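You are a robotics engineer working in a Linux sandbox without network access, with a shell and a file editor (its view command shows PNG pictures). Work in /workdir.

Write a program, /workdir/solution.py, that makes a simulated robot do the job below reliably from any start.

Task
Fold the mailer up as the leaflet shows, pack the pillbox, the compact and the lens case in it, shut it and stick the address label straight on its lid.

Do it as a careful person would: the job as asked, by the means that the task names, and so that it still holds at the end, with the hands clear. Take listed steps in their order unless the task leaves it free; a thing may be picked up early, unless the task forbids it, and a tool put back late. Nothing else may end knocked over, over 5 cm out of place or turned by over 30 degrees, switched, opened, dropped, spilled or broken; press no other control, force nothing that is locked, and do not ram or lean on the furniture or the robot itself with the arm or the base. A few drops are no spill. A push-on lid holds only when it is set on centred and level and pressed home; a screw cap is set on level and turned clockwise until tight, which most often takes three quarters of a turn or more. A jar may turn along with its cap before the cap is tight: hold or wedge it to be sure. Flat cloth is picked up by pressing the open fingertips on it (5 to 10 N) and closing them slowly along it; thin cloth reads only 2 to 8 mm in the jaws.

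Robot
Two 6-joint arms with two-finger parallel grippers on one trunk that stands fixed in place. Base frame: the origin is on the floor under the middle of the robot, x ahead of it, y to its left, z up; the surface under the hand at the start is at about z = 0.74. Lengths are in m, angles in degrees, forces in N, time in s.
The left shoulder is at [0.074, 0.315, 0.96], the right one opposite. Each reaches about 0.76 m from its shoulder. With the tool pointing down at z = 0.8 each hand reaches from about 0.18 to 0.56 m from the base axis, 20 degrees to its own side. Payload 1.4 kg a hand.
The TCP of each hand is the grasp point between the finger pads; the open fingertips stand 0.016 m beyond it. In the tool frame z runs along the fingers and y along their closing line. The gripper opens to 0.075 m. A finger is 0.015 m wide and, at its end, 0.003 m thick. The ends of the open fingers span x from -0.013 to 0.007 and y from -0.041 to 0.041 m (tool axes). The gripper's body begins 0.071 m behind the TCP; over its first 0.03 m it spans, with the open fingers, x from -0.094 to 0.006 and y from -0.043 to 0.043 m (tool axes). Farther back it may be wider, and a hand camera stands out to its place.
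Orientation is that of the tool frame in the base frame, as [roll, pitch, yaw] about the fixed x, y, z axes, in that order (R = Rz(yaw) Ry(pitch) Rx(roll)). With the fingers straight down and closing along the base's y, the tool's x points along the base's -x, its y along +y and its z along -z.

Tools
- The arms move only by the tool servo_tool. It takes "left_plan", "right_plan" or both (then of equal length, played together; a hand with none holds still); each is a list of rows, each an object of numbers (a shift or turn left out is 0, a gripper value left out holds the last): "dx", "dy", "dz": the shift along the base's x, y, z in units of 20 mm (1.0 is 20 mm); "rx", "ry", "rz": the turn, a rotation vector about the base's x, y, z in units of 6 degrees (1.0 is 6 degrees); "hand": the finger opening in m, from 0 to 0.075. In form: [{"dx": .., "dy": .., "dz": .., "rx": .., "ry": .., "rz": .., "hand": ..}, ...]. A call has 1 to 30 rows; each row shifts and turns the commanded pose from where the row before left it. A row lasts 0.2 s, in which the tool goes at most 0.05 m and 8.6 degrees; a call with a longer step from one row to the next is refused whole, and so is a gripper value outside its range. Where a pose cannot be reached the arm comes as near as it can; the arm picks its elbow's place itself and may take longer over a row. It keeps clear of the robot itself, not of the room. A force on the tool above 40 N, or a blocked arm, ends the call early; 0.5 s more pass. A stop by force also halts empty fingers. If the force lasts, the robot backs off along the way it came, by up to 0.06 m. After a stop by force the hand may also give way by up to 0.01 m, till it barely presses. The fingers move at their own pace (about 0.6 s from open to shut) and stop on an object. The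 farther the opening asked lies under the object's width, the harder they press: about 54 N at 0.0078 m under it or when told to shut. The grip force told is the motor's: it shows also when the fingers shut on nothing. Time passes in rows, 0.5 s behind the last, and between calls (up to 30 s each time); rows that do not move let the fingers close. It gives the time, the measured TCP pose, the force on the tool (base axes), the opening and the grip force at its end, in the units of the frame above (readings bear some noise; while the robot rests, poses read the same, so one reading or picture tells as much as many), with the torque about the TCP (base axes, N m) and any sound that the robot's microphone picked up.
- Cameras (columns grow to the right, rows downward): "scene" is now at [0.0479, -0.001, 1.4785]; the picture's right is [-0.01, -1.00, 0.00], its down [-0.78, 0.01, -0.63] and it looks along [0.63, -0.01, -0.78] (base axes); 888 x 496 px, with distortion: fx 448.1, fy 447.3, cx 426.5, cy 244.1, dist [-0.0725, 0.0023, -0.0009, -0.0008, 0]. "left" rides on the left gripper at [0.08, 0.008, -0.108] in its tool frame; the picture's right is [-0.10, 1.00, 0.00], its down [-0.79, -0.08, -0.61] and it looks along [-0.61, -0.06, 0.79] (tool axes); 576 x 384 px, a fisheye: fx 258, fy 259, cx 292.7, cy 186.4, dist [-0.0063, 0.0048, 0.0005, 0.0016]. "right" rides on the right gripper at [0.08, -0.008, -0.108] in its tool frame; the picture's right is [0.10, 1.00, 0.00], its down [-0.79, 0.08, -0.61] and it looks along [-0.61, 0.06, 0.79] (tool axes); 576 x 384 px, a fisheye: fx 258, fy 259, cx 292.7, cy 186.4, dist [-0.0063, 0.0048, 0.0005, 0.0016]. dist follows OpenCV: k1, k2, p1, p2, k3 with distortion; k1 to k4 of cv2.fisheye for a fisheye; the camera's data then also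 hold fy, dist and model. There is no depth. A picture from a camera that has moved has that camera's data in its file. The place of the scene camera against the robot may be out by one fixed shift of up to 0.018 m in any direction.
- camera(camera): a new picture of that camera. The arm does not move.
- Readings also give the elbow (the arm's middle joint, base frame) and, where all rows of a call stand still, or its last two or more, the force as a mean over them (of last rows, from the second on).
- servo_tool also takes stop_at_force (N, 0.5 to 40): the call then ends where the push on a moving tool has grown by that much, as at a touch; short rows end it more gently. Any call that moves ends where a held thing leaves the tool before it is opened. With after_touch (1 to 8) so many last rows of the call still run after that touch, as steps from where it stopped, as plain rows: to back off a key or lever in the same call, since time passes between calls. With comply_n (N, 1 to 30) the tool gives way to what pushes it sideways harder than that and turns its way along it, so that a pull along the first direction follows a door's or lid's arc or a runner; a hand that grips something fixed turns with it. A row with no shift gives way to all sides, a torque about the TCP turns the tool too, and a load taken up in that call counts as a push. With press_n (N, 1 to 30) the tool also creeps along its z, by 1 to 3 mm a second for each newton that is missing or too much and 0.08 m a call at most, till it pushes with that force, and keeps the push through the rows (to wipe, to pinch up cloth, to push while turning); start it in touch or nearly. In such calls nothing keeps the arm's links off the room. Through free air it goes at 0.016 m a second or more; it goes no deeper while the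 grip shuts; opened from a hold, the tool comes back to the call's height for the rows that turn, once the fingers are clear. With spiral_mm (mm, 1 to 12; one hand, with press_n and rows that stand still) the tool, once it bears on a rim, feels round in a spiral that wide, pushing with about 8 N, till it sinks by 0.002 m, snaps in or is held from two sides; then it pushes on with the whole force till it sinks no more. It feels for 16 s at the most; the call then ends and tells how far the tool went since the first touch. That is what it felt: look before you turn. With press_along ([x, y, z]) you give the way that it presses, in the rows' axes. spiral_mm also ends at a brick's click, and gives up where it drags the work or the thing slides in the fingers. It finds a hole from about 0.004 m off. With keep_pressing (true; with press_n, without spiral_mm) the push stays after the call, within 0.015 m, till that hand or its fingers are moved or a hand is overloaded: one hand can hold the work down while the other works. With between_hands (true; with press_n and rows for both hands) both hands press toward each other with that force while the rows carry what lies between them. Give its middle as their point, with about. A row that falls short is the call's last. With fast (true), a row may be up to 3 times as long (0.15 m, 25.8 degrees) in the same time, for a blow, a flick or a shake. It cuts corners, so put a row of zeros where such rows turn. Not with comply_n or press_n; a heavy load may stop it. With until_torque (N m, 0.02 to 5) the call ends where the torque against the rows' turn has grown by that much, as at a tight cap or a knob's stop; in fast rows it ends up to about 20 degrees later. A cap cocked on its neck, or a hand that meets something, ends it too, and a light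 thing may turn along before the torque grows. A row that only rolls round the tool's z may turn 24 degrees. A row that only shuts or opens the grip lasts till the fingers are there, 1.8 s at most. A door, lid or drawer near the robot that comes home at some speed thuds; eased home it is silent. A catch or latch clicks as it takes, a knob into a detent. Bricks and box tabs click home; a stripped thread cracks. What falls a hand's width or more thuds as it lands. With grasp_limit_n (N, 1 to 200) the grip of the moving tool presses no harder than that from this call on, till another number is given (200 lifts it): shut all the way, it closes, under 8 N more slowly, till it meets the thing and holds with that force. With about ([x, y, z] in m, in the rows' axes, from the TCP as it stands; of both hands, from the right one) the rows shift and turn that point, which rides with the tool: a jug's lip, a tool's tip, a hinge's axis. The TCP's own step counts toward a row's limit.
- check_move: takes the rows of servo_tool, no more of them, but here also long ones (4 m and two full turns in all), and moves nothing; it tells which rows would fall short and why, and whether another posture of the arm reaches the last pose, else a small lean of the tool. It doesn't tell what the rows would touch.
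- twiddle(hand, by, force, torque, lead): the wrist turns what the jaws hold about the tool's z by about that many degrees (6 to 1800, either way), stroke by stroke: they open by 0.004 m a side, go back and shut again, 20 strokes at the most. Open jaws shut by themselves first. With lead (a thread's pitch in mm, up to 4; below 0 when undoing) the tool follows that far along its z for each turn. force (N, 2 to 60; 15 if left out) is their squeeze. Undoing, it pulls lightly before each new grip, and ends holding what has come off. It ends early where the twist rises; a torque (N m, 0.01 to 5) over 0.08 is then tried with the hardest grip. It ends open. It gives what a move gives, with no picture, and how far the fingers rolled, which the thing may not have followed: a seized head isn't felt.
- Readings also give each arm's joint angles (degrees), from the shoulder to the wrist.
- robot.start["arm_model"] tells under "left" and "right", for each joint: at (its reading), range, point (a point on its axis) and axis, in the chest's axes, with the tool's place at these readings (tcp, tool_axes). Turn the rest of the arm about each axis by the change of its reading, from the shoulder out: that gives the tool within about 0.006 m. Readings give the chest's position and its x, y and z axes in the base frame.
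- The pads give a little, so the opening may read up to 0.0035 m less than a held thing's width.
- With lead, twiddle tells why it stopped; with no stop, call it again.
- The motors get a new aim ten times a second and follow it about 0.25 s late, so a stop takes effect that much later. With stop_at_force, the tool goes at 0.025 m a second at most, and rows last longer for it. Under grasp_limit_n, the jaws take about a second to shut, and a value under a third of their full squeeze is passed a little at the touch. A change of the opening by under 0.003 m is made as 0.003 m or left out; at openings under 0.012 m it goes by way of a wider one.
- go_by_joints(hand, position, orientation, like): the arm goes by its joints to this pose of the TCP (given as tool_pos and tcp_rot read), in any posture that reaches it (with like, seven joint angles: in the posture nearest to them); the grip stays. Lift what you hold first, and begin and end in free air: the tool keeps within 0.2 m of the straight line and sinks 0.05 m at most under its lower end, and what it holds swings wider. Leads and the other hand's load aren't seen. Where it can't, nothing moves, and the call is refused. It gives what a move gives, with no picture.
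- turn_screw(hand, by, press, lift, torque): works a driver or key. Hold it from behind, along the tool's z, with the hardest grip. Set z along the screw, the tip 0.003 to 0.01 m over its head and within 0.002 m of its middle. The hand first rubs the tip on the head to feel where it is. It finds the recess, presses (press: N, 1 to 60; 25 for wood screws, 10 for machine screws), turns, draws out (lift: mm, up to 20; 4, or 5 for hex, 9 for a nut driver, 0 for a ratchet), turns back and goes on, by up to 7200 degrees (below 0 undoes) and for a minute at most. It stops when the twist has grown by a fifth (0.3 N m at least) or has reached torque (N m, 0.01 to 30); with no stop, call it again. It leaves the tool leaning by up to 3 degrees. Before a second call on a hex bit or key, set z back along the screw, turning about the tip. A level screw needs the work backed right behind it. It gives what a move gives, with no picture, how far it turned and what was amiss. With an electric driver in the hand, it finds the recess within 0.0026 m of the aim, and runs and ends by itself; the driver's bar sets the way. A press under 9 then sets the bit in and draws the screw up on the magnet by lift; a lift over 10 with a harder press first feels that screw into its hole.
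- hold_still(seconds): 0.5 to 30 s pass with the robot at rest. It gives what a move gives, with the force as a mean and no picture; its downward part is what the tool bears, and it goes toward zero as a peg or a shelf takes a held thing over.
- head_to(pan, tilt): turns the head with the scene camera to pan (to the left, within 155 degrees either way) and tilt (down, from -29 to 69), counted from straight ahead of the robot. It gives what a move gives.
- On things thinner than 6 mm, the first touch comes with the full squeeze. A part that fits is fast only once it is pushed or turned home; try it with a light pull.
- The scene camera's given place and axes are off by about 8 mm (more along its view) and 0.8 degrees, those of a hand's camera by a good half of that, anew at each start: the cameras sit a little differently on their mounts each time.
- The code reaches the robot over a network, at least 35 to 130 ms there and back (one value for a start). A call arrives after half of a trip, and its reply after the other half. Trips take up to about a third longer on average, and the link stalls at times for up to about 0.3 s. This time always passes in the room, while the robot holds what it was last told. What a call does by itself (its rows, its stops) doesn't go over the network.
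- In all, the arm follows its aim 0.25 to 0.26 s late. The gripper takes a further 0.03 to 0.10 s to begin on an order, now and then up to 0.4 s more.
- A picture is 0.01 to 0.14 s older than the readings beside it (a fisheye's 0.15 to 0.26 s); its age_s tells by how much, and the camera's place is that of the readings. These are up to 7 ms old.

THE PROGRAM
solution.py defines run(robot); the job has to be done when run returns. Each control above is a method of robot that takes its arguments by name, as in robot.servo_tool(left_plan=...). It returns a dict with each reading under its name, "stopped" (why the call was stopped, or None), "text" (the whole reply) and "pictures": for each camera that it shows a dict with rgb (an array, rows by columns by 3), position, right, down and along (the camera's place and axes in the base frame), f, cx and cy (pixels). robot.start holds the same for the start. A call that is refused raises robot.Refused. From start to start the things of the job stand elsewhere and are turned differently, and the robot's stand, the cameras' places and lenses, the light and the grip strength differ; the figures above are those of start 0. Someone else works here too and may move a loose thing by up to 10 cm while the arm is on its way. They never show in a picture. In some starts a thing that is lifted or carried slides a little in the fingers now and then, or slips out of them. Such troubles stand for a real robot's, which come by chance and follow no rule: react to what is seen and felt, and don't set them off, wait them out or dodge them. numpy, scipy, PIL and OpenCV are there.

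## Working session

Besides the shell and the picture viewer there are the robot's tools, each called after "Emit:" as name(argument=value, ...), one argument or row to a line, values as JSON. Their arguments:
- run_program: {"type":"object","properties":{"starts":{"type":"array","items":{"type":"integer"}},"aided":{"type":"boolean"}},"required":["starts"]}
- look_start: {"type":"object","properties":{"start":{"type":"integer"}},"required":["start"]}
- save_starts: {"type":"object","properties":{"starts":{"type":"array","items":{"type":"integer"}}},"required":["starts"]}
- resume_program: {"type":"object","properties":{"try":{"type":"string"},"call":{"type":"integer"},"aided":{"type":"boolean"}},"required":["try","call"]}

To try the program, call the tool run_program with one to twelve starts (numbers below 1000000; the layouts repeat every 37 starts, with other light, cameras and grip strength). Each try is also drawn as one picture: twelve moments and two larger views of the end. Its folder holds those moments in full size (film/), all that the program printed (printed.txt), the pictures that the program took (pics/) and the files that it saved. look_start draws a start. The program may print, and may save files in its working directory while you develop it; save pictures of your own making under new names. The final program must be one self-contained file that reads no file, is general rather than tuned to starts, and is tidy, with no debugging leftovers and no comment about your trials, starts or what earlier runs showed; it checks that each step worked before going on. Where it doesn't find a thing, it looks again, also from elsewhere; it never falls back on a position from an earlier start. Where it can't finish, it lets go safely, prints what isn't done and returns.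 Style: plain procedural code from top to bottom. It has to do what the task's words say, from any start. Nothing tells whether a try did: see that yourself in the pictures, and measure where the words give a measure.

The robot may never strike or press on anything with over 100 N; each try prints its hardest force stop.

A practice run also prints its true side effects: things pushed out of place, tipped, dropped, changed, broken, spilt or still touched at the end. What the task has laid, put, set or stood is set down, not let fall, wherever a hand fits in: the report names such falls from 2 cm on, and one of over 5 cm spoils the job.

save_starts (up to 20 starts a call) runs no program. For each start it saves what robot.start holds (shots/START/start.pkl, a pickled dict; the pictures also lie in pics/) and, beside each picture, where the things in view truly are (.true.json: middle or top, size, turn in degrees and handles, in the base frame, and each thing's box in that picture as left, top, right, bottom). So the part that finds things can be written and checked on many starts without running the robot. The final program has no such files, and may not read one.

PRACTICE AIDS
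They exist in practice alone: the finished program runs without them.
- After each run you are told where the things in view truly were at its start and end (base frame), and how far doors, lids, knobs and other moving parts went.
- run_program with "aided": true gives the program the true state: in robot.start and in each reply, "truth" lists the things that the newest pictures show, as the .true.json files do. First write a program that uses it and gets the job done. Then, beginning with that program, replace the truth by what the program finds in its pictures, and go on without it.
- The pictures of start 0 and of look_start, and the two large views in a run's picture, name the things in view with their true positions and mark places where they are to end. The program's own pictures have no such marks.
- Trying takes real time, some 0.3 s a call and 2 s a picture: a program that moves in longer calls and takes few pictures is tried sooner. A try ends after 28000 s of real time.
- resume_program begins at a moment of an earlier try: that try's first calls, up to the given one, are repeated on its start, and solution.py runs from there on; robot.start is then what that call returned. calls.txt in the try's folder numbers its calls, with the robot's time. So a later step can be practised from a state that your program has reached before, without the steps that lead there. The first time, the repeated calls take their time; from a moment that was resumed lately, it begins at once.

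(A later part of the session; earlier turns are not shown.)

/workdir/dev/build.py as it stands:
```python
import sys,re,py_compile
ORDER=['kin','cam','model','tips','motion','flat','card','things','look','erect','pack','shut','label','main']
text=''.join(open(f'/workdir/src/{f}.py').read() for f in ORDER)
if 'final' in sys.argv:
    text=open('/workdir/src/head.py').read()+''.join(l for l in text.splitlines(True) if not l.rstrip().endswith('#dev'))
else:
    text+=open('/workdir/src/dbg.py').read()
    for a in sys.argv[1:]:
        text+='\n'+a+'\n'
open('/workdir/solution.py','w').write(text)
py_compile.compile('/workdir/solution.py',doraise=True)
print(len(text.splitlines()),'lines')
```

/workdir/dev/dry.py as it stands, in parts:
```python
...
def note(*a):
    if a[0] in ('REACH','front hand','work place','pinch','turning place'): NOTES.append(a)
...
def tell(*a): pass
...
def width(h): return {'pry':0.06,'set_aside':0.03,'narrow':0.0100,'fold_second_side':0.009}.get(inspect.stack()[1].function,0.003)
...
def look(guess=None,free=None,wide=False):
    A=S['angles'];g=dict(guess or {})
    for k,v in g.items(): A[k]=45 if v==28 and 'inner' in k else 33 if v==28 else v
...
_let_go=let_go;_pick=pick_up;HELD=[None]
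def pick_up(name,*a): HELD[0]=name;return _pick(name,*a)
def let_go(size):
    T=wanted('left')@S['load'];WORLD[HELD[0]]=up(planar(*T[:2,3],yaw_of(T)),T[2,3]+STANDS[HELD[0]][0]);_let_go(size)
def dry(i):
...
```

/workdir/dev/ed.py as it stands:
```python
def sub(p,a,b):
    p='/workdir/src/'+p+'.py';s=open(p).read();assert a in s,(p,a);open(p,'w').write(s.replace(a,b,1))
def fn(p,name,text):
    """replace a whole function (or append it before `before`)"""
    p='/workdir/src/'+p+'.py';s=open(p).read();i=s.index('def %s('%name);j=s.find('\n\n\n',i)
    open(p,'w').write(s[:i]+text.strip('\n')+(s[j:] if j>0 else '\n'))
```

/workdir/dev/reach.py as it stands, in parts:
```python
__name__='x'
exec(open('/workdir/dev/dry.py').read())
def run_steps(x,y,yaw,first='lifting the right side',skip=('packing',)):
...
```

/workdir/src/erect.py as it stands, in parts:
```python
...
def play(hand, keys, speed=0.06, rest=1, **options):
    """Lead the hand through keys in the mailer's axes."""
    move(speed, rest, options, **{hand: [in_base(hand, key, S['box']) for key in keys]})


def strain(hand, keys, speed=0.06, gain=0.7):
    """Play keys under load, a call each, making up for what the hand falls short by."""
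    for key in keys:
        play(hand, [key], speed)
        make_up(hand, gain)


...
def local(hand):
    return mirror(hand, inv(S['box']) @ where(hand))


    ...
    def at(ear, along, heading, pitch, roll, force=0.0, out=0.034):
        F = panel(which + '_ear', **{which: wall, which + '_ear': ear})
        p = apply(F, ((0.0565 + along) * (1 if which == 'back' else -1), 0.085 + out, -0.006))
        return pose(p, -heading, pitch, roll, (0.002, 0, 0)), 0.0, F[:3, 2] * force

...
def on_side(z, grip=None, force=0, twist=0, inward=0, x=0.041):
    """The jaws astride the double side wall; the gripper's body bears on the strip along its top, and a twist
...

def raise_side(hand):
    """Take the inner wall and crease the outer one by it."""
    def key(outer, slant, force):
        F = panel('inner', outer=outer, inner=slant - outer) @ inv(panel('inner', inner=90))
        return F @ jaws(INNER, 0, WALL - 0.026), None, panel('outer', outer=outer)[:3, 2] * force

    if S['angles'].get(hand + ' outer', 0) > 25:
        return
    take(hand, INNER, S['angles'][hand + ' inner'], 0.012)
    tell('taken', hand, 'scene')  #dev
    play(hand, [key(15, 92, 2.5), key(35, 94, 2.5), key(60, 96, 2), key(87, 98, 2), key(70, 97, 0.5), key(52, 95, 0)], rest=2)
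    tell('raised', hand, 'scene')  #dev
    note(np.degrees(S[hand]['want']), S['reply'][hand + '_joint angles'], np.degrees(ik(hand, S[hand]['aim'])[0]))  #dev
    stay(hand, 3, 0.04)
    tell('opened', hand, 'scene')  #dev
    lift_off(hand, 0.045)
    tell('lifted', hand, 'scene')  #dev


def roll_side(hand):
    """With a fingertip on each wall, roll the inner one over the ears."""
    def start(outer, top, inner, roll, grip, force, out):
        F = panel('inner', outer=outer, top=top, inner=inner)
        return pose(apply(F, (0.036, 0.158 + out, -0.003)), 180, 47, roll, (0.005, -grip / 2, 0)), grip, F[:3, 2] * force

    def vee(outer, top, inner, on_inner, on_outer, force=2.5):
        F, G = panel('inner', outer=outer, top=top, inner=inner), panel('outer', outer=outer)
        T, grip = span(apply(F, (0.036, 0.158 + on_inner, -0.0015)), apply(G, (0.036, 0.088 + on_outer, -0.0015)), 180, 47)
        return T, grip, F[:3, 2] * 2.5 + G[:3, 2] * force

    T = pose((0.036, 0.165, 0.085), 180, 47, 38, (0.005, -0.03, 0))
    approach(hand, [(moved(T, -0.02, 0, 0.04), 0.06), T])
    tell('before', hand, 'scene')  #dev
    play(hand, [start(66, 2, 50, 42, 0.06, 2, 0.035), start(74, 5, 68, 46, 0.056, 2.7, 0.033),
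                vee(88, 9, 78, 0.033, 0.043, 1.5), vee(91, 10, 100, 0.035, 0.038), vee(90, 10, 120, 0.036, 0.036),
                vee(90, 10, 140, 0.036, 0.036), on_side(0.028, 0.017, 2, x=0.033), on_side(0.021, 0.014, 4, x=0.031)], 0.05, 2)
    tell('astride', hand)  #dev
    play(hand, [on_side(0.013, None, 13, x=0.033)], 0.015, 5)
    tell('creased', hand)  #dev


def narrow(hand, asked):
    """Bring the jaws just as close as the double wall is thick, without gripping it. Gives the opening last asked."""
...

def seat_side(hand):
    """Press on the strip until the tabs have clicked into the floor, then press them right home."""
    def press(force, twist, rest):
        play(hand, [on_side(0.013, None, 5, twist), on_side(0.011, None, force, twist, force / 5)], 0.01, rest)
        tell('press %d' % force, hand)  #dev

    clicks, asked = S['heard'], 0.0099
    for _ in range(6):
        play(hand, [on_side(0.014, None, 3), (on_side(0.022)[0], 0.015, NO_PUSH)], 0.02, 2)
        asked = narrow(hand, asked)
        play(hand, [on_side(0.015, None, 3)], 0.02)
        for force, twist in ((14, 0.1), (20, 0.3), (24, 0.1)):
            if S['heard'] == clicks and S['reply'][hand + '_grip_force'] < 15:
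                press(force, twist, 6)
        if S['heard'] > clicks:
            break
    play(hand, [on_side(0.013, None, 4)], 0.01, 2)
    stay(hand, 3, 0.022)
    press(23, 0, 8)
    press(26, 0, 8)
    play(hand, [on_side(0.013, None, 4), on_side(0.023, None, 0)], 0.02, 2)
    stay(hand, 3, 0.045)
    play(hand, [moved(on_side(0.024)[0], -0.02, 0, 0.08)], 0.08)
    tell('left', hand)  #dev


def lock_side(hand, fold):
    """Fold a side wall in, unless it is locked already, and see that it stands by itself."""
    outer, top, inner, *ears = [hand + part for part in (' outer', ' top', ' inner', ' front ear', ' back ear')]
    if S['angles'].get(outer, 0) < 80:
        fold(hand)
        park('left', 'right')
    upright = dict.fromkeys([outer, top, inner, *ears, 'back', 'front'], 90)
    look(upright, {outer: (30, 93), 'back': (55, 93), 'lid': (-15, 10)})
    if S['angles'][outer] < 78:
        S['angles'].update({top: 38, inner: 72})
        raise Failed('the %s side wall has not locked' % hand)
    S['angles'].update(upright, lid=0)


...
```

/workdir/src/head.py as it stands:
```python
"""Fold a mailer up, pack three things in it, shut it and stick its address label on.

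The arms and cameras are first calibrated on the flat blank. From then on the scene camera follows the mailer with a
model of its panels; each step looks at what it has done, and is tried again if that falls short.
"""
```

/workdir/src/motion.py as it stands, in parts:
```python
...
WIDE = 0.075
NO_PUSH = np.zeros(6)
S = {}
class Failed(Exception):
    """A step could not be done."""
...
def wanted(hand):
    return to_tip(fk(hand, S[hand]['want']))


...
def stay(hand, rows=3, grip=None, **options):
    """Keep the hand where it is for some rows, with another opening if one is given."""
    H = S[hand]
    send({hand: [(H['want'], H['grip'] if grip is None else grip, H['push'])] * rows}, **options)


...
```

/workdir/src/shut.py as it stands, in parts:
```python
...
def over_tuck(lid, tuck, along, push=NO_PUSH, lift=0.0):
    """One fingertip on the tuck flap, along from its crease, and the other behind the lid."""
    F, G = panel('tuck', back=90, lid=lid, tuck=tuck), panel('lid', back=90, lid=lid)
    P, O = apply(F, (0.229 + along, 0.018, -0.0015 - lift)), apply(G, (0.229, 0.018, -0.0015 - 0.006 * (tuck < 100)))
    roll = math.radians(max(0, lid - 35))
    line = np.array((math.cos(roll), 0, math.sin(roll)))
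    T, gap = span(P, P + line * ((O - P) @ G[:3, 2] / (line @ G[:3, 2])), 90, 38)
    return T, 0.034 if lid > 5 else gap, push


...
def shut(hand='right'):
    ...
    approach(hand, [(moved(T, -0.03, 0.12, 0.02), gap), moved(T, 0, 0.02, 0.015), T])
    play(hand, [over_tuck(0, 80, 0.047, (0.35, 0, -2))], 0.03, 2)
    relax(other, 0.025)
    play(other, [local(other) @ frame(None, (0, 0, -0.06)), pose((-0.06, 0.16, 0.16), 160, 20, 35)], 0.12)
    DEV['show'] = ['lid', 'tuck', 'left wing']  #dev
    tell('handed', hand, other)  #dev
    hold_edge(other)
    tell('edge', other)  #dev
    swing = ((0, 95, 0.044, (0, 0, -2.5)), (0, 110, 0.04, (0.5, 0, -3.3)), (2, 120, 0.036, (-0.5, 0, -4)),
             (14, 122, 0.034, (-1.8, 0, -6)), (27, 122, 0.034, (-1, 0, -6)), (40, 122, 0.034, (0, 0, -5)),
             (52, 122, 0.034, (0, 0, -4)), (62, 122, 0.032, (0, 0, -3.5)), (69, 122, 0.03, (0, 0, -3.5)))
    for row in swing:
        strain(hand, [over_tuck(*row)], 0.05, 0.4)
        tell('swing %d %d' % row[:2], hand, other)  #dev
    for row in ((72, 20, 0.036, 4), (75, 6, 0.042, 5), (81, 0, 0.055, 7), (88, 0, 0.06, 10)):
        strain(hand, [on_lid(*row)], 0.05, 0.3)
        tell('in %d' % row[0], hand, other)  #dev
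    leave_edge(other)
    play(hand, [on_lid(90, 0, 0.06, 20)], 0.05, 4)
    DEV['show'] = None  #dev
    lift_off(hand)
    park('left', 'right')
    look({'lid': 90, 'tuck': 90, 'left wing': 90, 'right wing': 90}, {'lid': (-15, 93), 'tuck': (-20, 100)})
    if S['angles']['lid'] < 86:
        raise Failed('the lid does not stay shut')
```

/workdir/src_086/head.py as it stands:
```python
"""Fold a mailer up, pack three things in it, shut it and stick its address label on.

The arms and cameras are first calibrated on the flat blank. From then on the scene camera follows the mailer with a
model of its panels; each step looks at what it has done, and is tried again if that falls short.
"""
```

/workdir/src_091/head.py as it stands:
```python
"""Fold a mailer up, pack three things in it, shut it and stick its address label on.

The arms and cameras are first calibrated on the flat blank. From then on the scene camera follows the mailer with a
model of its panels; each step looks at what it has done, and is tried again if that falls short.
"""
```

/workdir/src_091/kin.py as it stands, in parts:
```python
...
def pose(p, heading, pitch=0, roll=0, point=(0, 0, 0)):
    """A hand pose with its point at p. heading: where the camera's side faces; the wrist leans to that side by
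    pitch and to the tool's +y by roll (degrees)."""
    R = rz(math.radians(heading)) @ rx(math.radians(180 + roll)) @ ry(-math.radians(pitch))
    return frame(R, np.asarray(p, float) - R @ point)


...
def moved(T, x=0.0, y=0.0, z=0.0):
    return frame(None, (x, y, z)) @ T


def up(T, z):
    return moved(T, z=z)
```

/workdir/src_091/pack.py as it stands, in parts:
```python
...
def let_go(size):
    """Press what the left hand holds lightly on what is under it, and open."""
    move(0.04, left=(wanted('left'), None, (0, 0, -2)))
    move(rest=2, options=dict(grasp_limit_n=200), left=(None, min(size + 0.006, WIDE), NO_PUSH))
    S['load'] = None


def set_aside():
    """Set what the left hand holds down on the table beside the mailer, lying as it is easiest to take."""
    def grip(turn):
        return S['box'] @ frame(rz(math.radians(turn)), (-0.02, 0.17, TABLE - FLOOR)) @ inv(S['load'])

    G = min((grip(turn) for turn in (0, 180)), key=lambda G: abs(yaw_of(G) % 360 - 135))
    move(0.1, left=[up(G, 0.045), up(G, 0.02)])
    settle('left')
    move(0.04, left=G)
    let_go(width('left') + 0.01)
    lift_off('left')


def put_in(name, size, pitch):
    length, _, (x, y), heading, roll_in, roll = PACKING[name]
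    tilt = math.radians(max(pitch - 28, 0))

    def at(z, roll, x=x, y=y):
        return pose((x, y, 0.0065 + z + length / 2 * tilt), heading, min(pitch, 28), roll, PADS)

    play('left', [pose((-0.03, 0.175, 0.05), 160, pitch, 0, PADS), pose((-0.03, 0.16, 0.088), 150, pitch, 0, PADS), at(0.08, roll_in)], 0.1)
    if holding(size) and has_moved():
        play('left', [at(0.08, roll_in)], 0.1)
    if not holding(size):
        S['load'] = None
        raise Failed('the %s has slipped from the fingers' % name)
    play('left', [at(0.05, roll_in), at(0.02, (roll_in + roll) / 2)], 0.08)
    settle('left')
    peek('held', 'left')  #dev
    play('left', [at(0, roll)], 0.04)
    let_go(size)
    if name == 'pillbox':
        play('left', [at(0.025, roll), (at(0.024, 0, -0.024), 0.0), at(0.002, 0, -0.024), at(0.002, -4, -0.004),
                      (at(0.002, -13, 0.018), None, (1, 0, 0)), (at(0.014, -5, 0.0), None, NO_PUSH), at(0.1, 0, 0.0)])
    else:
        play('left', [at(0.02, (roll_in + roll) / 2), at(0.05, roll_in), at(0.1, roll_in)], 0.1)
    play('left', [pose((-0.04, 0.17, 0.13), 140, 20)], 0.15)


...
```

```bash
cd /workdir; grep -H "TROUBLE" runs/0[7-9]*/log.txt | sed -E 's/runs\///; s/\/log.txt:[0-9]+\/[0-9]+ TROUBLE//' | sort | uniq -c | cut -c1-120; cat src/things.py
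```

```text
      2 073_start37 a flap was missed
      1 073_start37 the left side wall has not locked
      1 073_start38 the mailer is not to be seen
      1 073_start39 the mailer is not to be seen
      3 073_start40 a flap was missed
      1 073_start40 the left side wall has not locked
      3 075_start39 the right side wall has not locked
      3 078_start39 a place is out of the right hand's reach
      3 080_start38 the pillbox was moved
      1 080_start42 an ear does not stay in
      1 080_start42 the pillbox has slipped from the fingers
      2 080_start42 the pillbox was moved
      3 080_start43 the pillbox was moved
      1 080_start48 a flap was missed
      1 080_start48 the left side wall has not locked
      3 080_start48 the pillbox was moved
      2 082_start39 a wing does not stay in
      1 082_start39 an arm could not get where it had to
      2 083_start38 a wing does not stay in
      3 083_start38 the label is not straight on the lid
      1 083_start38 the mailer is not to be seen
      1 083_start38 the tuck flap was missed
      3 083_start54 a wing does not stay in
      2 083_start54 the front wall was missed
      1 083_start54 the lid does not stay shut
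      3 083_start56 a flap was missed
      1 083_start69 a flap was missed
      2 083_start69 an arm could not get where it had to
      1 083_start69 the right side wall has not locked
      1 086_start128 the pillbox has slipped from the fingers
      1 087_start118 the lens case was missed
      1 087_start118 the lens case was moved
      2 087_start120 a flap was missed
      3 087_start132 an arm could not get where it had to
      1 087_start134 a flap was missed
      1 087_start134 the front wall has slipped from the fingers
      1 087_start138 a flap was missed
      2 087_start138 the compact has slipped from the fingers
      3 087_start138 the lens case was moved
      3 087_start144 a flap was missed
      1 087_start147 the front wall does not stay up
      3 087_start147 the lens case was moved
      3 088_start123 the blank does not lie square
      5 088_start132 the blank does not lie square
      4 088_start134 the blank does not lie square
      4 088_start139 the blank does not lie square
      1 088_start144 the blank does not lie square
      3 088_start146 the blank does not lie square
      5 088_start147 the blank does not lie square
      4 091_start123 a place is out of the left hand's reach
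      1 091_start123 the lid does not stay shut
      5 091_start125 the side wall was missed
      1 091_start129 the mailer is not to be seen
      1 091_start129 the pillbox has slipped from the fingers
      3 091_start131 an arm could not get where it had to
      2 091_start131 the pillbox was moved
      4 091_start132 a place is out of the left hand's reach
      1 091_start132 the lid does not stay shut
      5 091_start135 the pillbox was moved
      1 091_start136 the front wall has slipped from the fingers


def disc(x, r):
    return [(x + r * math.cos(a), r * math.sin(a)) for a in np.arange(24) * math.pi / 12]


def oblong(x, length, width):
    return [(x + i * length / 2, j * width / 2) for i, j in ((1, 1), (-1, 1), (-1, -1), (1, -1))]


def tints(view):
    """How much each pixel has of each tint; the view's colours are shares of the table's."""
    r, g, b, ink = np.moveaxis(view + np.float32((0.03, 0.03, 0.03, 0)), -1, 0)
    pale, deep = np.clip((b / r - 1.45) / 0.25, 0, 1), np.clip((b / r - 1.65) / 0.3, 0, 1)
    return {'pink': np.clip((np.minimum(r, b) / g - 1) / 0.6, 0, 1), 'green': np.clip((g / np.maximum(r, 0.78 * b) - 1.03) / 0.4, 0, 1),
            'blue': deep * b / 1.7, 'slate': deep * np.minimum(b / 0.7, 1), 'pale': pale * np.minimum(b / 1.3, 1),
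            'ink': pale * np.minimum(ink / 0.1, 2), 'white': np.minimum(b, 2 * r) / 1.5, 'cool': np.clip(b / r, 1.35, 2)}


# For each thing: the height of its top, and how far either way it may be turned.
STANDS = {'pillbox': (0.018, 90), 'compact': (0.017, 0), 'lens case': (0.017, 180), 'board': (0.01, 90), 'label': (0.075, 90)}
TWO_CAPS = [('green', disc(0.016, 0.0135), 0.009, 1), ('white', disc(-0.016, 0.0135), 0.012, 0.5)]
# How things look: the least score to trust, and the parts of the top, each as (tint, outline, how far down the tint
# goes, how much it counts against the part when seen beside it).
LOOKS = {'pillbox': (0.72, [('blue', oblong(0, 0.098, 0.032), 0.018, 0.5)]),
         'pillbox close by': (0.35, [('pale', oblong(0, 0.098, 0.032), 0.018, 0.3), ('ink', oblong(0, 0.094, 0.01), 0, 1)]),
         'pillbox in the mailer': (0.35, [('slate', oblong(0, 0.098, 0.032), 0.018, 1)]),
         'compact': (0.22, [('pink', disc(0, 0.027), 0.015, 1)]),
         'lens case': (0.45, TWO_CAPS),
         'lens case close by': (0.3, TWO_CAPS),
         'lens case in the mailer': (0.36, TWO_CAPS),
         'board': (0.35, [('slate', oblong(0, 0.126, 0.246), 0, 0.5)]),
         'label': (0.35, [('white', oblong(0, 0.09, 0.06), 0, 1), ('slate', oblong(0.072, 0.045, 0.11), 0, 0)]),
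         'label on the lid': (0.06, [('cool', oblong(0, 0.09, 0.06), 0, 1), ('ink', oblong(0, 0.08, 0.05), 0, 1)])}


def plan_view(pic, C, x, y, z):
    """The picture laid on the level z over the grid of x and y: its colours in shares of the table's, and its thin dark strokes."""
    grid = np.stack(np.broadcast_arrays(x[:, None], y, z), -1)
    rgb = pic['rgb'].astype(np.float32)
    r, g, b = np.moveaxis(rgb, -1, 0) + 1
    wood = (r > 1.12 * g) & (g > 1.25 * b) & (r > 0.35 * np.percentile(r, 95))
    table = np.median(rgb[wood], 0) if wood.mean() > 0.03 else np.percentile(r, 70) * np.array([1, 0.78, 0.52])
    level = cv2.GaussianBlur(g + b, (0, 0), 0.6)
    ink = cv2.GaussianBlur(1 - level / cv2.morphologyEx(level, cv2.MORPH_CLOSE, np.ones((5, 5))), (0, 0), 0.8)
    return sample(np.dstack([rgb / table, ink]).astype(np.float32), project(pic, C, grid))


def match(pic, C, parts, z, middle, reach, step, turns):
    """The pose within reach of middle at which the parts of a top, on the level z, fit best, and its score."""
    half = int((max(np.linalg.norm(part[1], axis=1).max() for part in parts) + 0.03) / step)
    line = np.arange(-half - int(reach / step), half + int(reach / step) + 1) * step
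    tint = tints(plan_view(pic, C, middle[0] + line, middle[1] + line, z))
    slant = np.clip((C[:2, 3] - middle) / (C[2, 3] - z), -2, 2)

    def area(points):
        corners = cv2.convexHull(np.round((points[:, ::-1] / step + half) * 16).astype(np.int32))
        return cv2.fillPoly(np.zeros((2 * half + 1,) * 2, np.uint8), [corners], 255, cv2.LINE_AA, 4).astype(np.float32)

    def mean(colour, mask):
        return cv2.matchTemplate(tint[colour], mask / mask.sum(), cv2.TM_CCORR)

    best = (None, -9)
    for turn in turns:
        R, score = rz(math.radians(turn)), 1
        for colour, outline, depth, against in parts:
            top = np.array(outline) @ R[:2, :2].T
            whole = np.r_[top, top + depth * slant]
            beside = np.maximum(*(mean(colour, area(np.r_[whole, whole + side * R[:2, 1]]) - area(whole)) for side in (0.006, -0.006)))
            within = 0.85 * mean(colour, area(top)) + 0.15 * mean(colour, area(whole))
            score = score * np.maximum(within - against * beside, 0) ** (1 / len(parts))
        i, j = np.unravel_index(score.argmax(), score.shape)
        if score[i, j] > best[1]:
            best = frame(R, (middle[0] + line[half + i], middle[1] + line[half + j], z)), float(score[i, j])
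    return best


def find(pic, C, name, base, middle, reach, how='', yaw=None):
    """Pose of the top of a thing that stands on the level base, and how sure that is (1 is sure enough).
    With a yaw, the thing is known to be turned about so."""
    (height, turn), (least, parts) = STANDS[name], LOOKS.get(name + how, LOOKS[name])
    turns = np.arange(-turn, turn + 1, 6) if yaw is None or not turn else yaw + np.arange(-6, 7, 6)
    T, _ = match(pic, C, parts, base + height, middle, reach, 0.003, turns)
    turns = yaw_of(T) + (np.arange(-6, 6.1, 0.5) if turn else np.zeros(1))
    T, score = match(pic, C, parts, base + height, T[:2, 3], 0.008, 0.001, turns)
    return T, score / least


def outside(points, T, length, breadth):
    """How far the nearest of the points is from an oblong; below 0 if inside."""
    d = np.abs(apply(inv(T), points)[..., :2]) - (length / 2, breadth / 2)
    return np.min(np.linalg.norm(np.maximum(d, 0), axis=-1) + np.minimum(d.max(-1), 0))


def locate(pic, C, name, middle, reach, how='', yaw=None):
    """Find a thing; a small one may stand on the board or on the table."""
    if name not in ('board', 'label'):
        T, sure = find(pic, C, name, TABLE + STANDS['board'][0], middle, reach, how, yaw)
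        if outside(T[:3, 3], S['board'], 0.13, 0.25) < 0:
            return T, sure
        middle, reach = T[:2, 3], 0.02
    return find(pic, C, name, TABLE, middle, reach, how, yaw)
```

```bash
cd /workdir; for r in 086_start128 087_start138 091_start129; do echo "-- $r"; awk '/===== packing the pill/{f=1} /===== folding the left wing/{f=0} f' runs/$r/log.txt | grep -v "spot\| pic \|look " | cut -c1-170 | head -24; done; grep -h "packed" runs/091*/log.txt | cut -d' ' -f2- | sort | cut -c1-80
```

```text
-- 086_start128
428/783 ===== packing the pillbox 23:44:52
436/794 hover pillbox 1.62 [3. 2. 0.] 2.0
443/804 gripped pillbox 0.0317 38 False
459/829 hover pillbox 1.80 [3. 0. 0.] 0.0
464/838 gripped pillbox 0.0317 26 True
466/844 SAID stopped in row 16 (left hand): the held thing left the tool; the commanded pose is now the measured one
468/846 TROUBLE the pillbox has slipped from the fingers
488/876 hover pillbox 1.89 [1. 2. 0.] 179.0
491/883 gripped pillbox 0.0317 26 True
508/913 packed pillbox 1.96 [29.1 -2. ] 85.9 out -21.3
509/916 ===== packing the compact 23:47:03
517/925 hover compact 2.18 [2. 1. 0.] 0.0
524/935 gripped compact 0.0551 26 True
541/960 packed compact 1.87 [-7.1 32.8] 2.0 out -12.2
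542/963 ===== packing the lens case 23:47:50
549/971 hover lens case 1.66 [1. 0. 0.] 1.0
555/980 gripped lens case 0.0293 26 True
573/1007 packed lens case 1.24 [-12.  -31.4] -91.25000000000001 out -10.6
-- 087_start138
442/773 ===== packing the pillbox 00:45:43
450/783 hover pillbox 2.07 [-3.  4.  0.] 1.0
457/793 gripped pillbox 0.0317 26 True
475/823 packed pillbox 2.19 [30.9 -2.3] 88.6 out -21.4
476/826 ===== packing the compact 00:46:49
482/832 hover compact 2.41 [5. 1. 0.] 0.0
489/842 gripped compact 0.0549 26 True
491/845 SAID stopped in row 7 (left hand): the held thing left the tool; the commanded pose is now the measured one
493/851 TROUBLE the compact has slipped from the fingers
511/873 hover compact 2.77 [0. 3. 0.] 0.0
518/882 gripped compact 0.0549 26 True
519/884 SAID stopped in row 4 (left hand): the held thing left the tool; the commanded pose is now the measured one
522/891 TROUBLE the compact has slipped from the fingers
542/915 hover compact 2.62 [3. 3. 0.] 0.0
547/922 gripped compact 0.0559 26 True
562/943 packed compact 1.81 [-7.8 30.3] -2.35 out -14.2
563/945 ===== packing the lens case 00:48:55
571/955 hover lens case 1.14 [  4. -30.   0.] -142.0
571/955 TROUBLE the lens case was moved
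590/979 hover lens case 1.09 [ 18. -28.   0.] -101.0
590/979 TROUBLE the lens case was moved
610/1004 hover lens case 1.06 [ 28. -28.   0.] -92.0
610/1004 TROUBLE the lens case was moved
622/1018 END 00:50:11
-- 091_start129
461/842 ===== packing the pillbox 03:33:53
467/851 hover pillbox 1.85 [-3.  1.  0.] 1.0
473/860 gripped pillbox 0.0315 26 True
474/863 SAID stopped in row 4 (left hand): the held thing left the tool; the commanded pose is now the measured one
475/863 SAID stopped in row 1 (left hand): the held thing left the tool; the commanded pose is now the measured one
479/873 TROUBLE the pillbox has slipped from the fingers
501/902 hover pillbox 1.81 [-3.  0.  0.] 1.5
508/912 gripped pillbox 0.0316 26 True
526/944 packed pillbox 2.25 [29.9 -6.4] 84.25 out -16.7
527/947 ===== packing the compact 03:35:56
534/955 hover compact 2.77 [-4.  3.  0.] 0.0
540/964 gripped compact 0.055 26 True
553/984 packed compact 2.00 [-4.9 30. ] -0.2499999999999996 out -15.0
554/986 ===== packing the lens case 03:36:43
562/997 hover lens case 3.08 [-3. -1.  0.] 1.0
569/1008 gripped lens case 0.0291 26 True
587/1035 packed lens case 1.45 [-12.2 -30.9] -89.4 out -11.1
packed compact 1.77 [-10.8  30.1] -0.4 out -11.2
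packed compact 1.90 [-5.5 29.3] -2.85 out -15.7
packed compact 1.94 [-4.4 30.1] -1.0999999999999999 out -14.9
packed compact 2.00 [-4.9 30. ] -0.2499999999999996 out -15.0
packed compact 2.07 [-4.1 30.9] 2.0 out -14.1
packed compact 2.26 [-2.3 32.1] -1.3 out -12.9
packed compact 2.63 [ 3.9 29. ] 0.1499999999999997 out -16.0
packed compact 2.66 [ 6.5 31.1] 0.8999999999999999 out -13.9
packed compact 2.67 [ 4.8 27. ] 0.3500000000000005 out -18.0
packed lens case 1.26 [ -8.9 -27. ] 91.69999999999999 out -15.0
packed lens case 1.45 [-12. -33.] 99.95 out -9.3
packed lens case 1.45 [-12.2 -30.9] -89.4 out -11.1
packed lens case 1.56 [-14.6 -28.2] -89.75 out -13.8
packed lens case 1.58 [-11.9 -36.4] -96.19999999999999 out -5.7
packed lens case 1.62 [-11.7 -39.1] -92.00000000000001 out -2.9
packed lens case 1.63 [-12.5 -28.8] 92.55000000000001 out -13.2
packed lens case 1.65 [-13.4 -32.8] 96.29999999999998 out -9.3
packed lens case 1.76 [-11.6 -32.8] 95.40000000000002 out -9.3
packed pillbox 2.11 [29.   1.4] -88.7 out -22.4
packed pillbox 2.21 [30.  -5.8] 88.8 out -17.9
packed pillbox 2.24 [31.9 -2.7] 88.49999999999999 out -21.1
packed pillbox 2.25 [29.9 -6.4] 84.25 out -16.7
packed pillbox 2.35 [28.   2.4] 90.8 out -21.5
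packed pillbox 2.35 [32.9 -2.3] 87.75 out -21.3
packed pillbox 2.59 [32.   0.8] -90.3 out -23.1
packed pillbox 2.62 [29.3 -8.1] 86.75000000000001 out -15.3
packed pillbox 2.63 [36.  -3.2] 88.64999999999999 out -20.5
```

```bash
cd /workdir; python3 - <<'E'
exec(open('/workdir/dev/ed.py').read())
import re
p='/workdir/src/erect.py'; s=open(p).read()
s=''.join(l for l in s.splitlines(True) if not re.search(r"tell\('(taken|raised|opened|lifted)'|note\(np.degrees\(S\[hand\]\['want'\]\)",l))
open(p,'w').write(s)
sub('erect',"""    tell('astride', hand)  #dev
""","""    tell('astride', hand)  #dev
    if abs(local(hand)[1, 3] - 0.0845) > 0.015:
        raise Failed('the %s side wall would not roll over' % hand)
""")
fn('erect','seat_side','''
def seat_side(hand, clicks):
    """Press on the strip until the tabs have clicked into the floor, then press them right home."""
    def press(force, twist, rest):
        play(hand, [on_side(0.013, None, 5, twist), on_side(0.011, None, force, twist, force / 5)], 0.01, rest)
        tell('press %d' % force, hand)  #dev

    asked = 0.0099
    for _ in range(6):
        if S['heard'] > clicks:
            break
        play(hand, [on_side(0.014, None, 3), (on_side(0.022)[0], 0.015, NO_PUSH)], 0.02, 2)
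        asked = narrow(hand, asked)
        play(hand, [on_side(0.015, None, 3)], 0.02)
        for force, twist in ((14, 0.1), (20, 0.3), (24, 0.1)):
            if S['heard'] == clicks and S['reply'][hand + '_grip_force'] < 15:
                press(force, twist, 6)
    play(hand, [on_side(0.013, None, 4)], 0.01, 2)
    stay(hand, 3, 0.022)
    press(23, 0, 8)
    press(26, 0, 8)
    play(hand, [on_side(0.013, None, 4), on_side(0.023, None, 0)], 0.02, 2)
    stay(hand, 3, 0.045)
    play(hand, [moved(on_side(0.024)[0], -0.02, 0, 0.08)], 0.08)
    tell('left', hand)  #dev


def fold_side(hand):
    clicks = S['heard']
    raise_side(hand)
    roll_side(hand)
    seat_side(hand, clicks)
''')
for _ in range(2):
    sub('erect',"""    raise_side(hand)
    roll_side(hand)
    seat_side(hand)
""","""    fold_side(hand)
""")
sub('erect',"""    look(upright, {outer: (30, 93), 'back': (55, 93), 'lid': (-15, 10)})
    if S['angles'][outer] < 78:
        S['angles'].update({top: 38, inner: 72})
""","""    look(upright, {outer: 50, top: 38, inner: 72}, {outer: 30, top: 2, inner: 66}, free={outer: (0, 93), 'back': (55, 93), 'lid': (-15, 10)})
    if S['angles'][outer] < 78:
""")
sub('shut',"0.006 * (tuck < 100)","0.011 * (tuck < 115)")
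sub('shut',"""    swing = ((0, 95, 0.044, (0, 0, -2.5)), (0, 110, 0.04, (0.5, 0, -3.3)), (2, 120, 0.036, (-0.5, 0, -4)),
             (14, 122, 0.034, (-1.8, 0, -6)), (27, 122, 0.034, (-1, 0, -6)), (40, 122, 0.034, (0, 0, -5)),
             (52, 122, 0.034, (0, 0, -4)), (62, 122, 0.032, (0, 0, -3.5)), (69, 122, 0.03, (0, 0, -3.5)))
""","""    strain(hand, [over_tuck(0, 95, 0.044, (0, 0, -2.5))], 0.05, 0.4)
    tell('bend 95', hand, other)  #dev
    for force in (3.3, 4, 5, 6):
        strain(hand, [over_tuck(0, 112, 0.04, (0.15 * force, 0, -force))], 0.05, 0.4)
        tell('bend 112', hand, other)  #dev
        if local(hand)[2, 3] < 0.167:
            break
    else:
        raise Failed('the tuck flap would not bend')
    swing = ((2, 120, 0.036, (-0.5, 0, -4)), (14, 122, 0.034, (-1.8, 0, -6)), (27, 122, 0.034, (-1, 0, -6)), (40, 122, 0.034, (0, 0, -5)),
             (52, 122, 0.034, (0, 0, -4)), (62, 122, 0.032, (0, 0, -3.5)), (69, 122, 0.03, (0, 0, -3.5)))
""")
sub('shut',"""    look({'lid': 90, 'tuck': 90, 'left wing': 90, 'right wing': 90}, {'lid': (-15, 93), 'tuck': (-20, 100)})
""","""    look({'lid': 90, 'tuck': 90}, {'lid': 55, 'tuck': 42}, free={'lid': (-15, 93), 'tuck': (-20, 100)})
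""")
sub('pack',"""def let_go(size):""","""def let_go(opening):""")
sub('pack',"min(size + 0.006, WIDE), NO_PUSH","min(opening, WIDE), NO_PUSH")
sub('pack',"let_go(width('left') + 0.01)","let_go(width('left') + 0.016)")
sub('pack',"""    play('left', [at(0, roll)], 0.04)
    let_go(size)
    if name == 'pillbox':
        play('left', [at(0.025, roll), (at(0.024, 0, -0.024), 0.0), at(0.002, 0, -0.024), at(0.002, -4, -0.004),
                      (at(0.002, -13, 0.018), None, (1, 0, 0)), (at(0.014, -5, 0.0), None, NO_PUSH), at(0.1, 0, 0.0)])
    else:
        play('left', [at(0.02, (roll_in + roll) / 2), at(0.05, roll_in), at(0.1, roll_in)], 0.1)
    play('left', [pose((-0.04, 0.17, 0.13), 140, 20)], 0.15)
""","""    for slack in (0.006, 0.011, 0.016):
        play('left', [at(0, roll)], 0.04)
        let_go(size + slack)
        play('left', [at(0.02, (roll_in + roll) / 2), at(0.045, roll_in)], 0.1, 2)
        stay('left', 2, 0.0, grasp_limit_n=15)
        note('empty', width('left'))  #dev
        if width('left') < 0.005:
            break
    else:
        raise Failed('the %s stays in the fingers' % name)
    if name == 'pillbox':
        play('left', [at(0.035, 0, -0.024), at(0.002, 0, -0.024), at(0.002, -4, -0.004), (at(0.002, -13, 0.018), None, (1, 0, 0)),
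                      (at(0.014, -5, 0.0), None, NO_PUSH), at(0.045, 0, 0.0)])
    play('left', [up(local('left'), 0.055), pose((-0.04, 0.17, 0.13), 140, 20)], 0.12, grasp_limit_n=200)
""")
E
cat dev/dry.py | head -60; python3 - <<'E'
exec(open('/workdir/dev/sl.py').read())
for r in ((0,80,0.047),(0,95,.044),(0,112,.04),(2,120,.036),(14,122,.034)):
    T,g,_=over_tuck(*r); print(r,T[:3,3]*1000,g)
E
```

```text
# dev only: dry run on the layouts with an ideal robot
exec(open('/workdir/dev/sl.py').read())
import inspect
ROWS=[];STEP=[''];NOTES=[]
def note(*a):
    if a[0] in ('REACH','front hand','work place','pinch','turning place'): NOTES.append(a)
def peek(*a): pass
def tell(*a): pass
DEV={}
def set_reply():
    r=dict(S['reply'])
    for h in SIDE:
        T=fk(h,S[h]['want']);r[h+'_tool_pos']=T[:3,3];r[h+'_tcp_rot']=Rot.from_matrix(T[:3,:3]).as_euler('xyz',degrees=True)
    S['reply']=r
def send(rows,again=True,**o):
    n=len(next(iter(rows.values())))
    for k in range(n):
        for h,p in rows.items(): S[h]['want'],S[h]['grip'],S[h]['push']=p[k]
        ROWS.append((STEP[0],{h:(S[h]['want'],S[h]['grip']) for h in SIDE},tuple(rows),S['box'].copy(),dict(S['angles'])))
    set_reply();return True
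def joints(h): return S[h]['want']
def settle(*a,**k): pass
def wait(s): pass
def width(h): return {'pry':0.06,'set_aside':0.03,'narrow':0.0100,'fold_second_side':0.009}.get(inspect.stack()[1].function,0.003)
def clamp(h,w): stay(h,3,0.0)
def squeeze(h): stay(h,3,0.0)
def match(*a): return np.eye(4),1
def holding(s): return True
def passable(*a): return True
def miss(*a): return ''
def picture(c): return None
def has_moved(): return False
def look(guess=None,free=None,wide=False):
    A=S['angles'];g=dict(guess or {})
    for k,v in g.items(): A[k]=45 if v==28 and 'inner' in k else 33 if v==28 else v
def true(i,n):
    L=LAY[i]
    if n=='board':
        a,b=(np.array(L[k]['centre']) for k in ('pillbox','lens case'))
        if 'lost property board' in L: return frame(rz(np.radians(L['pillbox']['yaw'])),L['lost property board']['centre'])
        return frame(rz(np.radians(L['pillbox']['yaw'])),(a+b)/2)
    if n=='label': t=L['address label'];return frame(rz(np.radians((t['yaw']+180)%180-90)),t['centre'])
    if n not in L:
        T=true(i,'pillbox');T[:2,3]=(T[:2,3]+true(i,'lens case')[:2,3])/2;return T
    t=L[n];return up(frame(rz(np.radians(t['yaw'])),t['centre']),0.009)
WORLD={}
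def spot(hand,*names):
    for n in names: S[n]=WORLD[n]
def locate(pic,C,name,mid,reach,*a): return WORLD[name],2.0*(reach!=0.015)
LAID=[0]
def label_on_lid():
    LAID[0]+=1
    return None if LAID[0]==1 else planar(0.002,LABEL_Y)
def find(pic,C,name,*a): return WORLD[name],2.0
_let_go=let_go;_pick=pick_up;HELD=[None]
def pick_up(name,*a): HELD[0]=name;return _pick(name,*a)
def let_go(size):
    T=wanted('left')@S['load'];WORLD[HELD[0]]=up(planar(*T[:2,3],yaw_of(T)),T[2,3]+STANDS[HELD[0]][0]);_let_go(size)
def dry(i):
    start(i);ROWS.clear();NOTES.clear();LAID[0]=0
(0, 80, 0.047) [ 39.7  14.1 185.2] 0.05852549212507342
(0, 95, 0.044) [ 40.8  14.1 173.2] 0.0564633003301583
(0, 112, 0.04) [ 43.9  14.1 162. ] 0.050149264072795366
(2, 120, 0.036) [ 38.1  14.1 157.7] 0.03344728972142256
(14, 122, 0.034) [ 21.4  14.1 148.9] 0.034
```

```bash
cd /workdir; python3 - <<'E'
p='/workdir/dev/dry.py'; s=open(p).read()
s=s.replace("def look(guess=None,free=None,wide=False):\n    A=S['angles'];g=dict(guess or {})","def look(*guess,free=None,wide=False):\n    A=S['angles'];g=dict(guess[0] if guess else {})")
s=s.replace("def let_go(size):\n    T=wanted('left')@S['load']","def let_go(size):\n    if S['load'] is None: return _let_go(size)\n    T=wanted('left')@S['load']")
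open(p,'w').write(s)
E
python3 dev/dry.py 0 12 2>&1 | tail -8 | cut -c1-250; python3 dev/build.py "DEV['stop']='sticking the label on'" "DEV['from']=[('091_start123',639),('091_start132',641),('091_start129',667)]"
```

```text
0 yaw 1 [[7, 7], 'sticking the label on: the label is not on the lid'] [('0.020',), (['0.38', '0.43'],), (array([365.,  20.]),), ((270, -10), 45, False)] {} 632 s
12 yaw 60 [[7, 7], 'sticking the label on: the label is not on the lid'] [('-0.020',), (['0.43', '0.38'],), (array([365., -20.]),), ((270, -10), 45, False)] {} 644 s
2235 lines
```

Emit:
resume_program(
  try="091_start123",
  call=639,
  aided=true,
)

```text
start 123: the program ran to its end; ended at 1126 s after 65 calls; force stops 0; side effects: none; picture: runs/093_start123/film.png
truly, at the start (base frame, m): mailer middle [0.417, -0.044, 0.741], turned -30.0 degrees; pillbox middle [0.483, 0.462, 0.759], turned 7.0 degrees; mailer inside top [0.419, -0.041, 0.743], turned -30.0 degrees; compact middle [0.493, 0.383, 0.758], turned 7.0 degrees; lens case middle [0.503, 0.304, 0.758], turned 7.0 degrees; address label middle [0.471, -0.375, 0.815], turned -93.0 degrees; mailer left front ear middle [0.279, -0.064, 0.741], turned to -0.0 degrees (shut 90.0, open 0.0); mailer left outer wall middle [0.313, 0.016, 0.741], turned to -0.0 degrees (shut 90.0, open 0.0); mailer left wall top middle [0.283, 0.033, 0.741], turned to -0.0 degrees (shut 90.0, open 0.0); mailer left inner wall middle [0.254, 0.05, 0.741], turned to -0.0 degrees (shut 90.0, open 0.0); mailer front wall middle [0.374, -0.12, 0.741], turned to 0.0 degrees (shut 90.0, open 0.0); mailer left back ear middle [0.365, 0.086, 0.741], turned to 0.0 degrees (shut 90.0, open 0.0); mailer back wall middle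 [0.461, 0.032, 0.741], turned to -0.0 degrees (shut 90.0, open 0.0); mailer right front ear middle [0.469, -0.174, 0.741], turned to -0.0 degrees (shut 90.0, open 0.0); mailer right outer wall middle [0.521, -0.104, 0.741], turned to -0.0 degrees (shut 90.0, open 0.0); lost property board middle [0.494, 0.378, 0.745], turned 7.0 degrees
truly, at the end (base frame, m): address label middle [0.471, -0.375, 0.815], turned -93.0 degrees; label feeder middle [0.509, -0.377, 0.777], turned -93.0 degrees; lost property board middle [0.494, 0.378, 0.745], turned 7.0 degrees; mailer right wall top middle [0.431, -0.111, 0.805], turned to 86.1 degrees (shut 90.0, open 0.0); mailer right outer wall middle [0.431, -0.115, 0.773], turned to 89.6 degrees (shut 90.0, open 0.0); mailer right inner wall middle [0.431, -0.107, 0.774], turned to 93.2 degrees (shut 90.0, open 0.0); mailer left wall top middle [0.427, 0.059, 0.805], turned to 86.3 degrees (shut 90.0, open 0.0)
truly, parts that move: mailer left front ear turns from 90 (shut) to 0 (open) degrees: -0 at the start, -75.1 to 167.2 on the way, 89.5 at the end; mailer left outer wall turns from 90 (shut) to 0 (open) degrees: -0 at the start, -2.8 to 90.5 on the way, 89.6 at the end; mailer left wall top turns from 90 (shut) to 0 (open) degrees: -0 at the start, -0.1 to 87.3 on the way, 86.3 at the end; mailer left inner wall turns from 90 (shut) to 0 (open) degrees: -0 at the start, -0.1 to 138.9 on the way, 93.1 at the end; mailer front wall turns from 90 (shut) to 0 (open) degrees: 0 at the start, -44.7 to 160.1 on the way, 89.4 at the end; mailer left back ear turns from 90 (shut) to 0 (open) degrees: 0 at the start, -0.2 to 151.7 on the way, 90 at the end; mailer back wall turns from 90 (shut) to 0 (open) degrees: -0 at the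 start, -0.2 to 115.2 on the way, 90.9 at the end; mailer right front ear turns from 90 (shut) to 0 (open) degrees: -0 at the start, -75.1 to 172 on the way, 89.5 at the end
```

Emit:
resume_program(
  try="091_start132",
  call=641,
  aided=true,
)

```text
start 132: the program ran to its end; ended at 1141 s after 69 calls; force stops 0; side effects: none; picture: runs/094_start132/film.png
truly, at the start (base frame, m): mailer middle [0.372, 0.006, 0.741], turned -105.0 degrees; pillbox middle [0.612, 0.245, 0.759], turned -123.0 degrees; mailer inside top [0.375, 0.005, 0.743], turned -105.0 degrees; compact middle [0.544, 0.288, 0.758], turned -123.0 degrees; lens case middle [0.477, 0.332, 0.758], turned -123.0 degrees; address label middle [0.342, -0.439, 0.815], turned -83.0 degrees; mailer right front ear middle [0.259, -0.077, 0.741], turned to -0.0 degrees (shut 90.0, open 0.0); mailer right outer wall middle [0.34, -0.11, 0.741], turned to -0.0 degrees (shut 90.0, open 0.0); mailer right wall top middle [0.331, -0.143, 0.741], turned to 0.0 degrees (shut 90.0, open 0.0); mailer front wall middle [0.287, 0.029, 0.741], turned to 0.0 degrees (shut 90.0, open 0.0); mailer right inner wall middle [0.322, -0.176, 0.741], turned to 0.0 degrees (shut 90.0, open 0.0); mailer right back ear middle [0.426, -0.123, 0.741], turned to 0.0 degrees (shut 90.0, open 0.0); mailer back wall middle [0.457, -0.017, 0.741], turned to -0.0 degrees (shut 90.0, open 0.0); mailer left front ear middle [0.317, 0.135, 0.741], turned to -0.0 degrees (shut 90.0, open 0.0); mailer left outer wall middle [0.403, 0.122, 0.741], turned to -0.0 degrees (shut 90.0, open 0.0); mailer right lid wing middle [0.514, -0.136, 0.741], turned to 0.0 degrees (shut 90.0, open 0.0)
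truly, at the end (base frame, m): address label middle [0.342, -0.439, 0.815], turned -83.0 degrees; label feeder middle [0.379, -0.434, 0.777], turned -83.0 degrees; mailer right wall top middle [0.421, -0.093, 0.805], turned to 86.9 degrees (shut 90.0, open 0.0); mailer right outer wall middle [0.421, -0.097, 0.773], turned to 89.6 degrees (shut 90.0, open 0.0); mailer right inner wall middle [0.421, -0.09, 0.774], turned to 92.5 degrees (shut 90.0, open 0.0); lost property board middle [0.54, 0.291, 0.745], turned -123.0 degrees; mailer left wall top middle [0.422, 0.077, 0.805], turned to 86.3 degrees (shut 90.0, open 0.0)
truly, parts that move: mailer right front ear turns from 90 (shut) to 0 (open) degrees: -0 at the start, -72.1 to 165.6 on the way, 89.5 at the end; mailer right outer wall turns from 90 (shut) to 0 (open) degrees: -0 at the start, -1 to 90.4 on the way, 89.6 at the end; mailer right wall top turns from 90 (shut) to 0 (open) degrees: 0 at the start, -0.1 to 88.8 on the way, 86.9 at the end; mailer front wall turns from 90 (shut) to 0 (open) degrees: 0 at the start, -39 to 159.3 on the way, 89.3 at the end; mailer right inner wall turns from 90 (shut) to 0 (open) degrees: 0 at the start, 0 to 130.2 on the way, 92.5 at the end; mailer right back ear turns from 90 (shut) to 0 (open) degrees: 0 at the start, 0 to 164.9 on the way, 89.5 at the end; mailer back wall turns from 90 (shut) to 0 (open) degrees: -0 at the start, -0.1 to 135.4 on the way, 91.1 at the end; mailer left front ear turns from 90 (shut) to 0 (open) degrees: -0 at the start, -72.1 to 163.6 on the way, 89.5 at the end
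```

Emit:
resume_program(
  try="091_start129",
  call=667,
  aided=true,
)

```text
start 129: the program ran to its end; ended at 1243 s after 67 calls; force stops 0; side effects: none; picture: runs/095_start129/film.png
truly, at the start (base frame, m): mailer middle [0.42, 0.048, 0.741], turned -76.0 degrees; pillbox middle [0.559, 0.33, 0.759], turned -105.0 degrees; mailer inside top [0.424, 0.049, 0.743], turned -76.0 degrees; compact middle [0.482, 0.351, 0.758], turned -105.0 degrees; lens case middle [0.405, 0.372, 0.758], turned -105.0 degrees; address label middle [0.475, -0.373, 0.815], turned -87.0 degrees; label feeder middle [0.513, -0.371, 0.777], turned -87.0 degrees; lost property board middle [0.477, 0.353, 0.745], turned -105.0 degrees; mailer right inner wall middle [0.466, -0.136, 0.741], turned to 0.0 degrees (shut 90.0, open 0.0); mailer right front ear middle [0.362, -0.08, 0.741], turned to -0.0 degrees (shut 90.0, open 0.0); mailer right wall top middle [0.457, -0.103, 0.741], turned to 0.0 degrees (shut 90.0, open 0.0); mailer left inner wall middle [0.374, 0.231, 0.741], turned to 0.0 degrees (shut 90.0, open 0.0); mailer right outer wall middle [0.449, -0.069, 0.741], turned to -0.0 degrees (shut 90.0, open 0.0)
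truly, at the end (base frame, m): address label middle [0.475, -0.373, 0.815], turned -88.0 degrees; label feeder middle [0.513, -0.372, 0.777], turned -88.0 degrees; lost property board middle [0.477, 0.353, 0.745], turned -105.0 degrees; mailer left wall top middle [0.431, 0.097, 0.805], turned to 87.1 degrees (shut 90.0, open 0.0); mailer left outer wall middle [0.431, 0.101, 0.773], turned to 89.6 degrees (shut 90.0, open 0.0); mailer right wall top middle [0.428, -0.073, 0.805], turned to 86.0 degrees (shut 90.0, open 0.0); mailer left inner wall middle [0.431, 0.093, 0.774], turned to 92.2 degrees (shut 90.0, open 0.0); mailer right outer wall middle [0.428, -0.076, 0.773], turned to 89.6 degrees (shut 90.0, open 0.0)
truly, parts that move: mailer right inner wall turns from 90 (shut) to 0 (open) degrees: 0 at the start, 0 to 129.6 on the way, 93.3 at the end; mailer right front ear turns from 90 (shut) to 0 (open) degrees: -0 at the start, -76.5 to 167.2 on the way, 89.5 at the end; mailer right wall top turns from 90 (shut) to 0 (open) degrees: 0 at the start, -0.1 to 88.4 on the way, 86 at the end; mailer left inner wall turns from 90 (shut) to 0 (open) degrees: 0 at the start, -0.1 to 132.8 on the way, 92.2 at the end; mailer right outer wall turns from 90 (shut) to 0 (open) degrees: -0 at the start, -1.8 to 90.4 on the way, 89.6 at the end; mailer left wall top turns from 90 (shut) to 0 (open) degrees: 0 at the start, -0.1 to 88.1 on the way, 87.1 at the end; mailer left outer wall turns from 90 (shut) to 0 (open) degrees: -0 at the start, -1.8 to 90.5 on the way, 89.6 at the end; mailer left front ear turns from 90 (shut) to 0 (open) degrees: -0 at the start, -76.5 to 165.4 on the way, 89.5 at the end
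```

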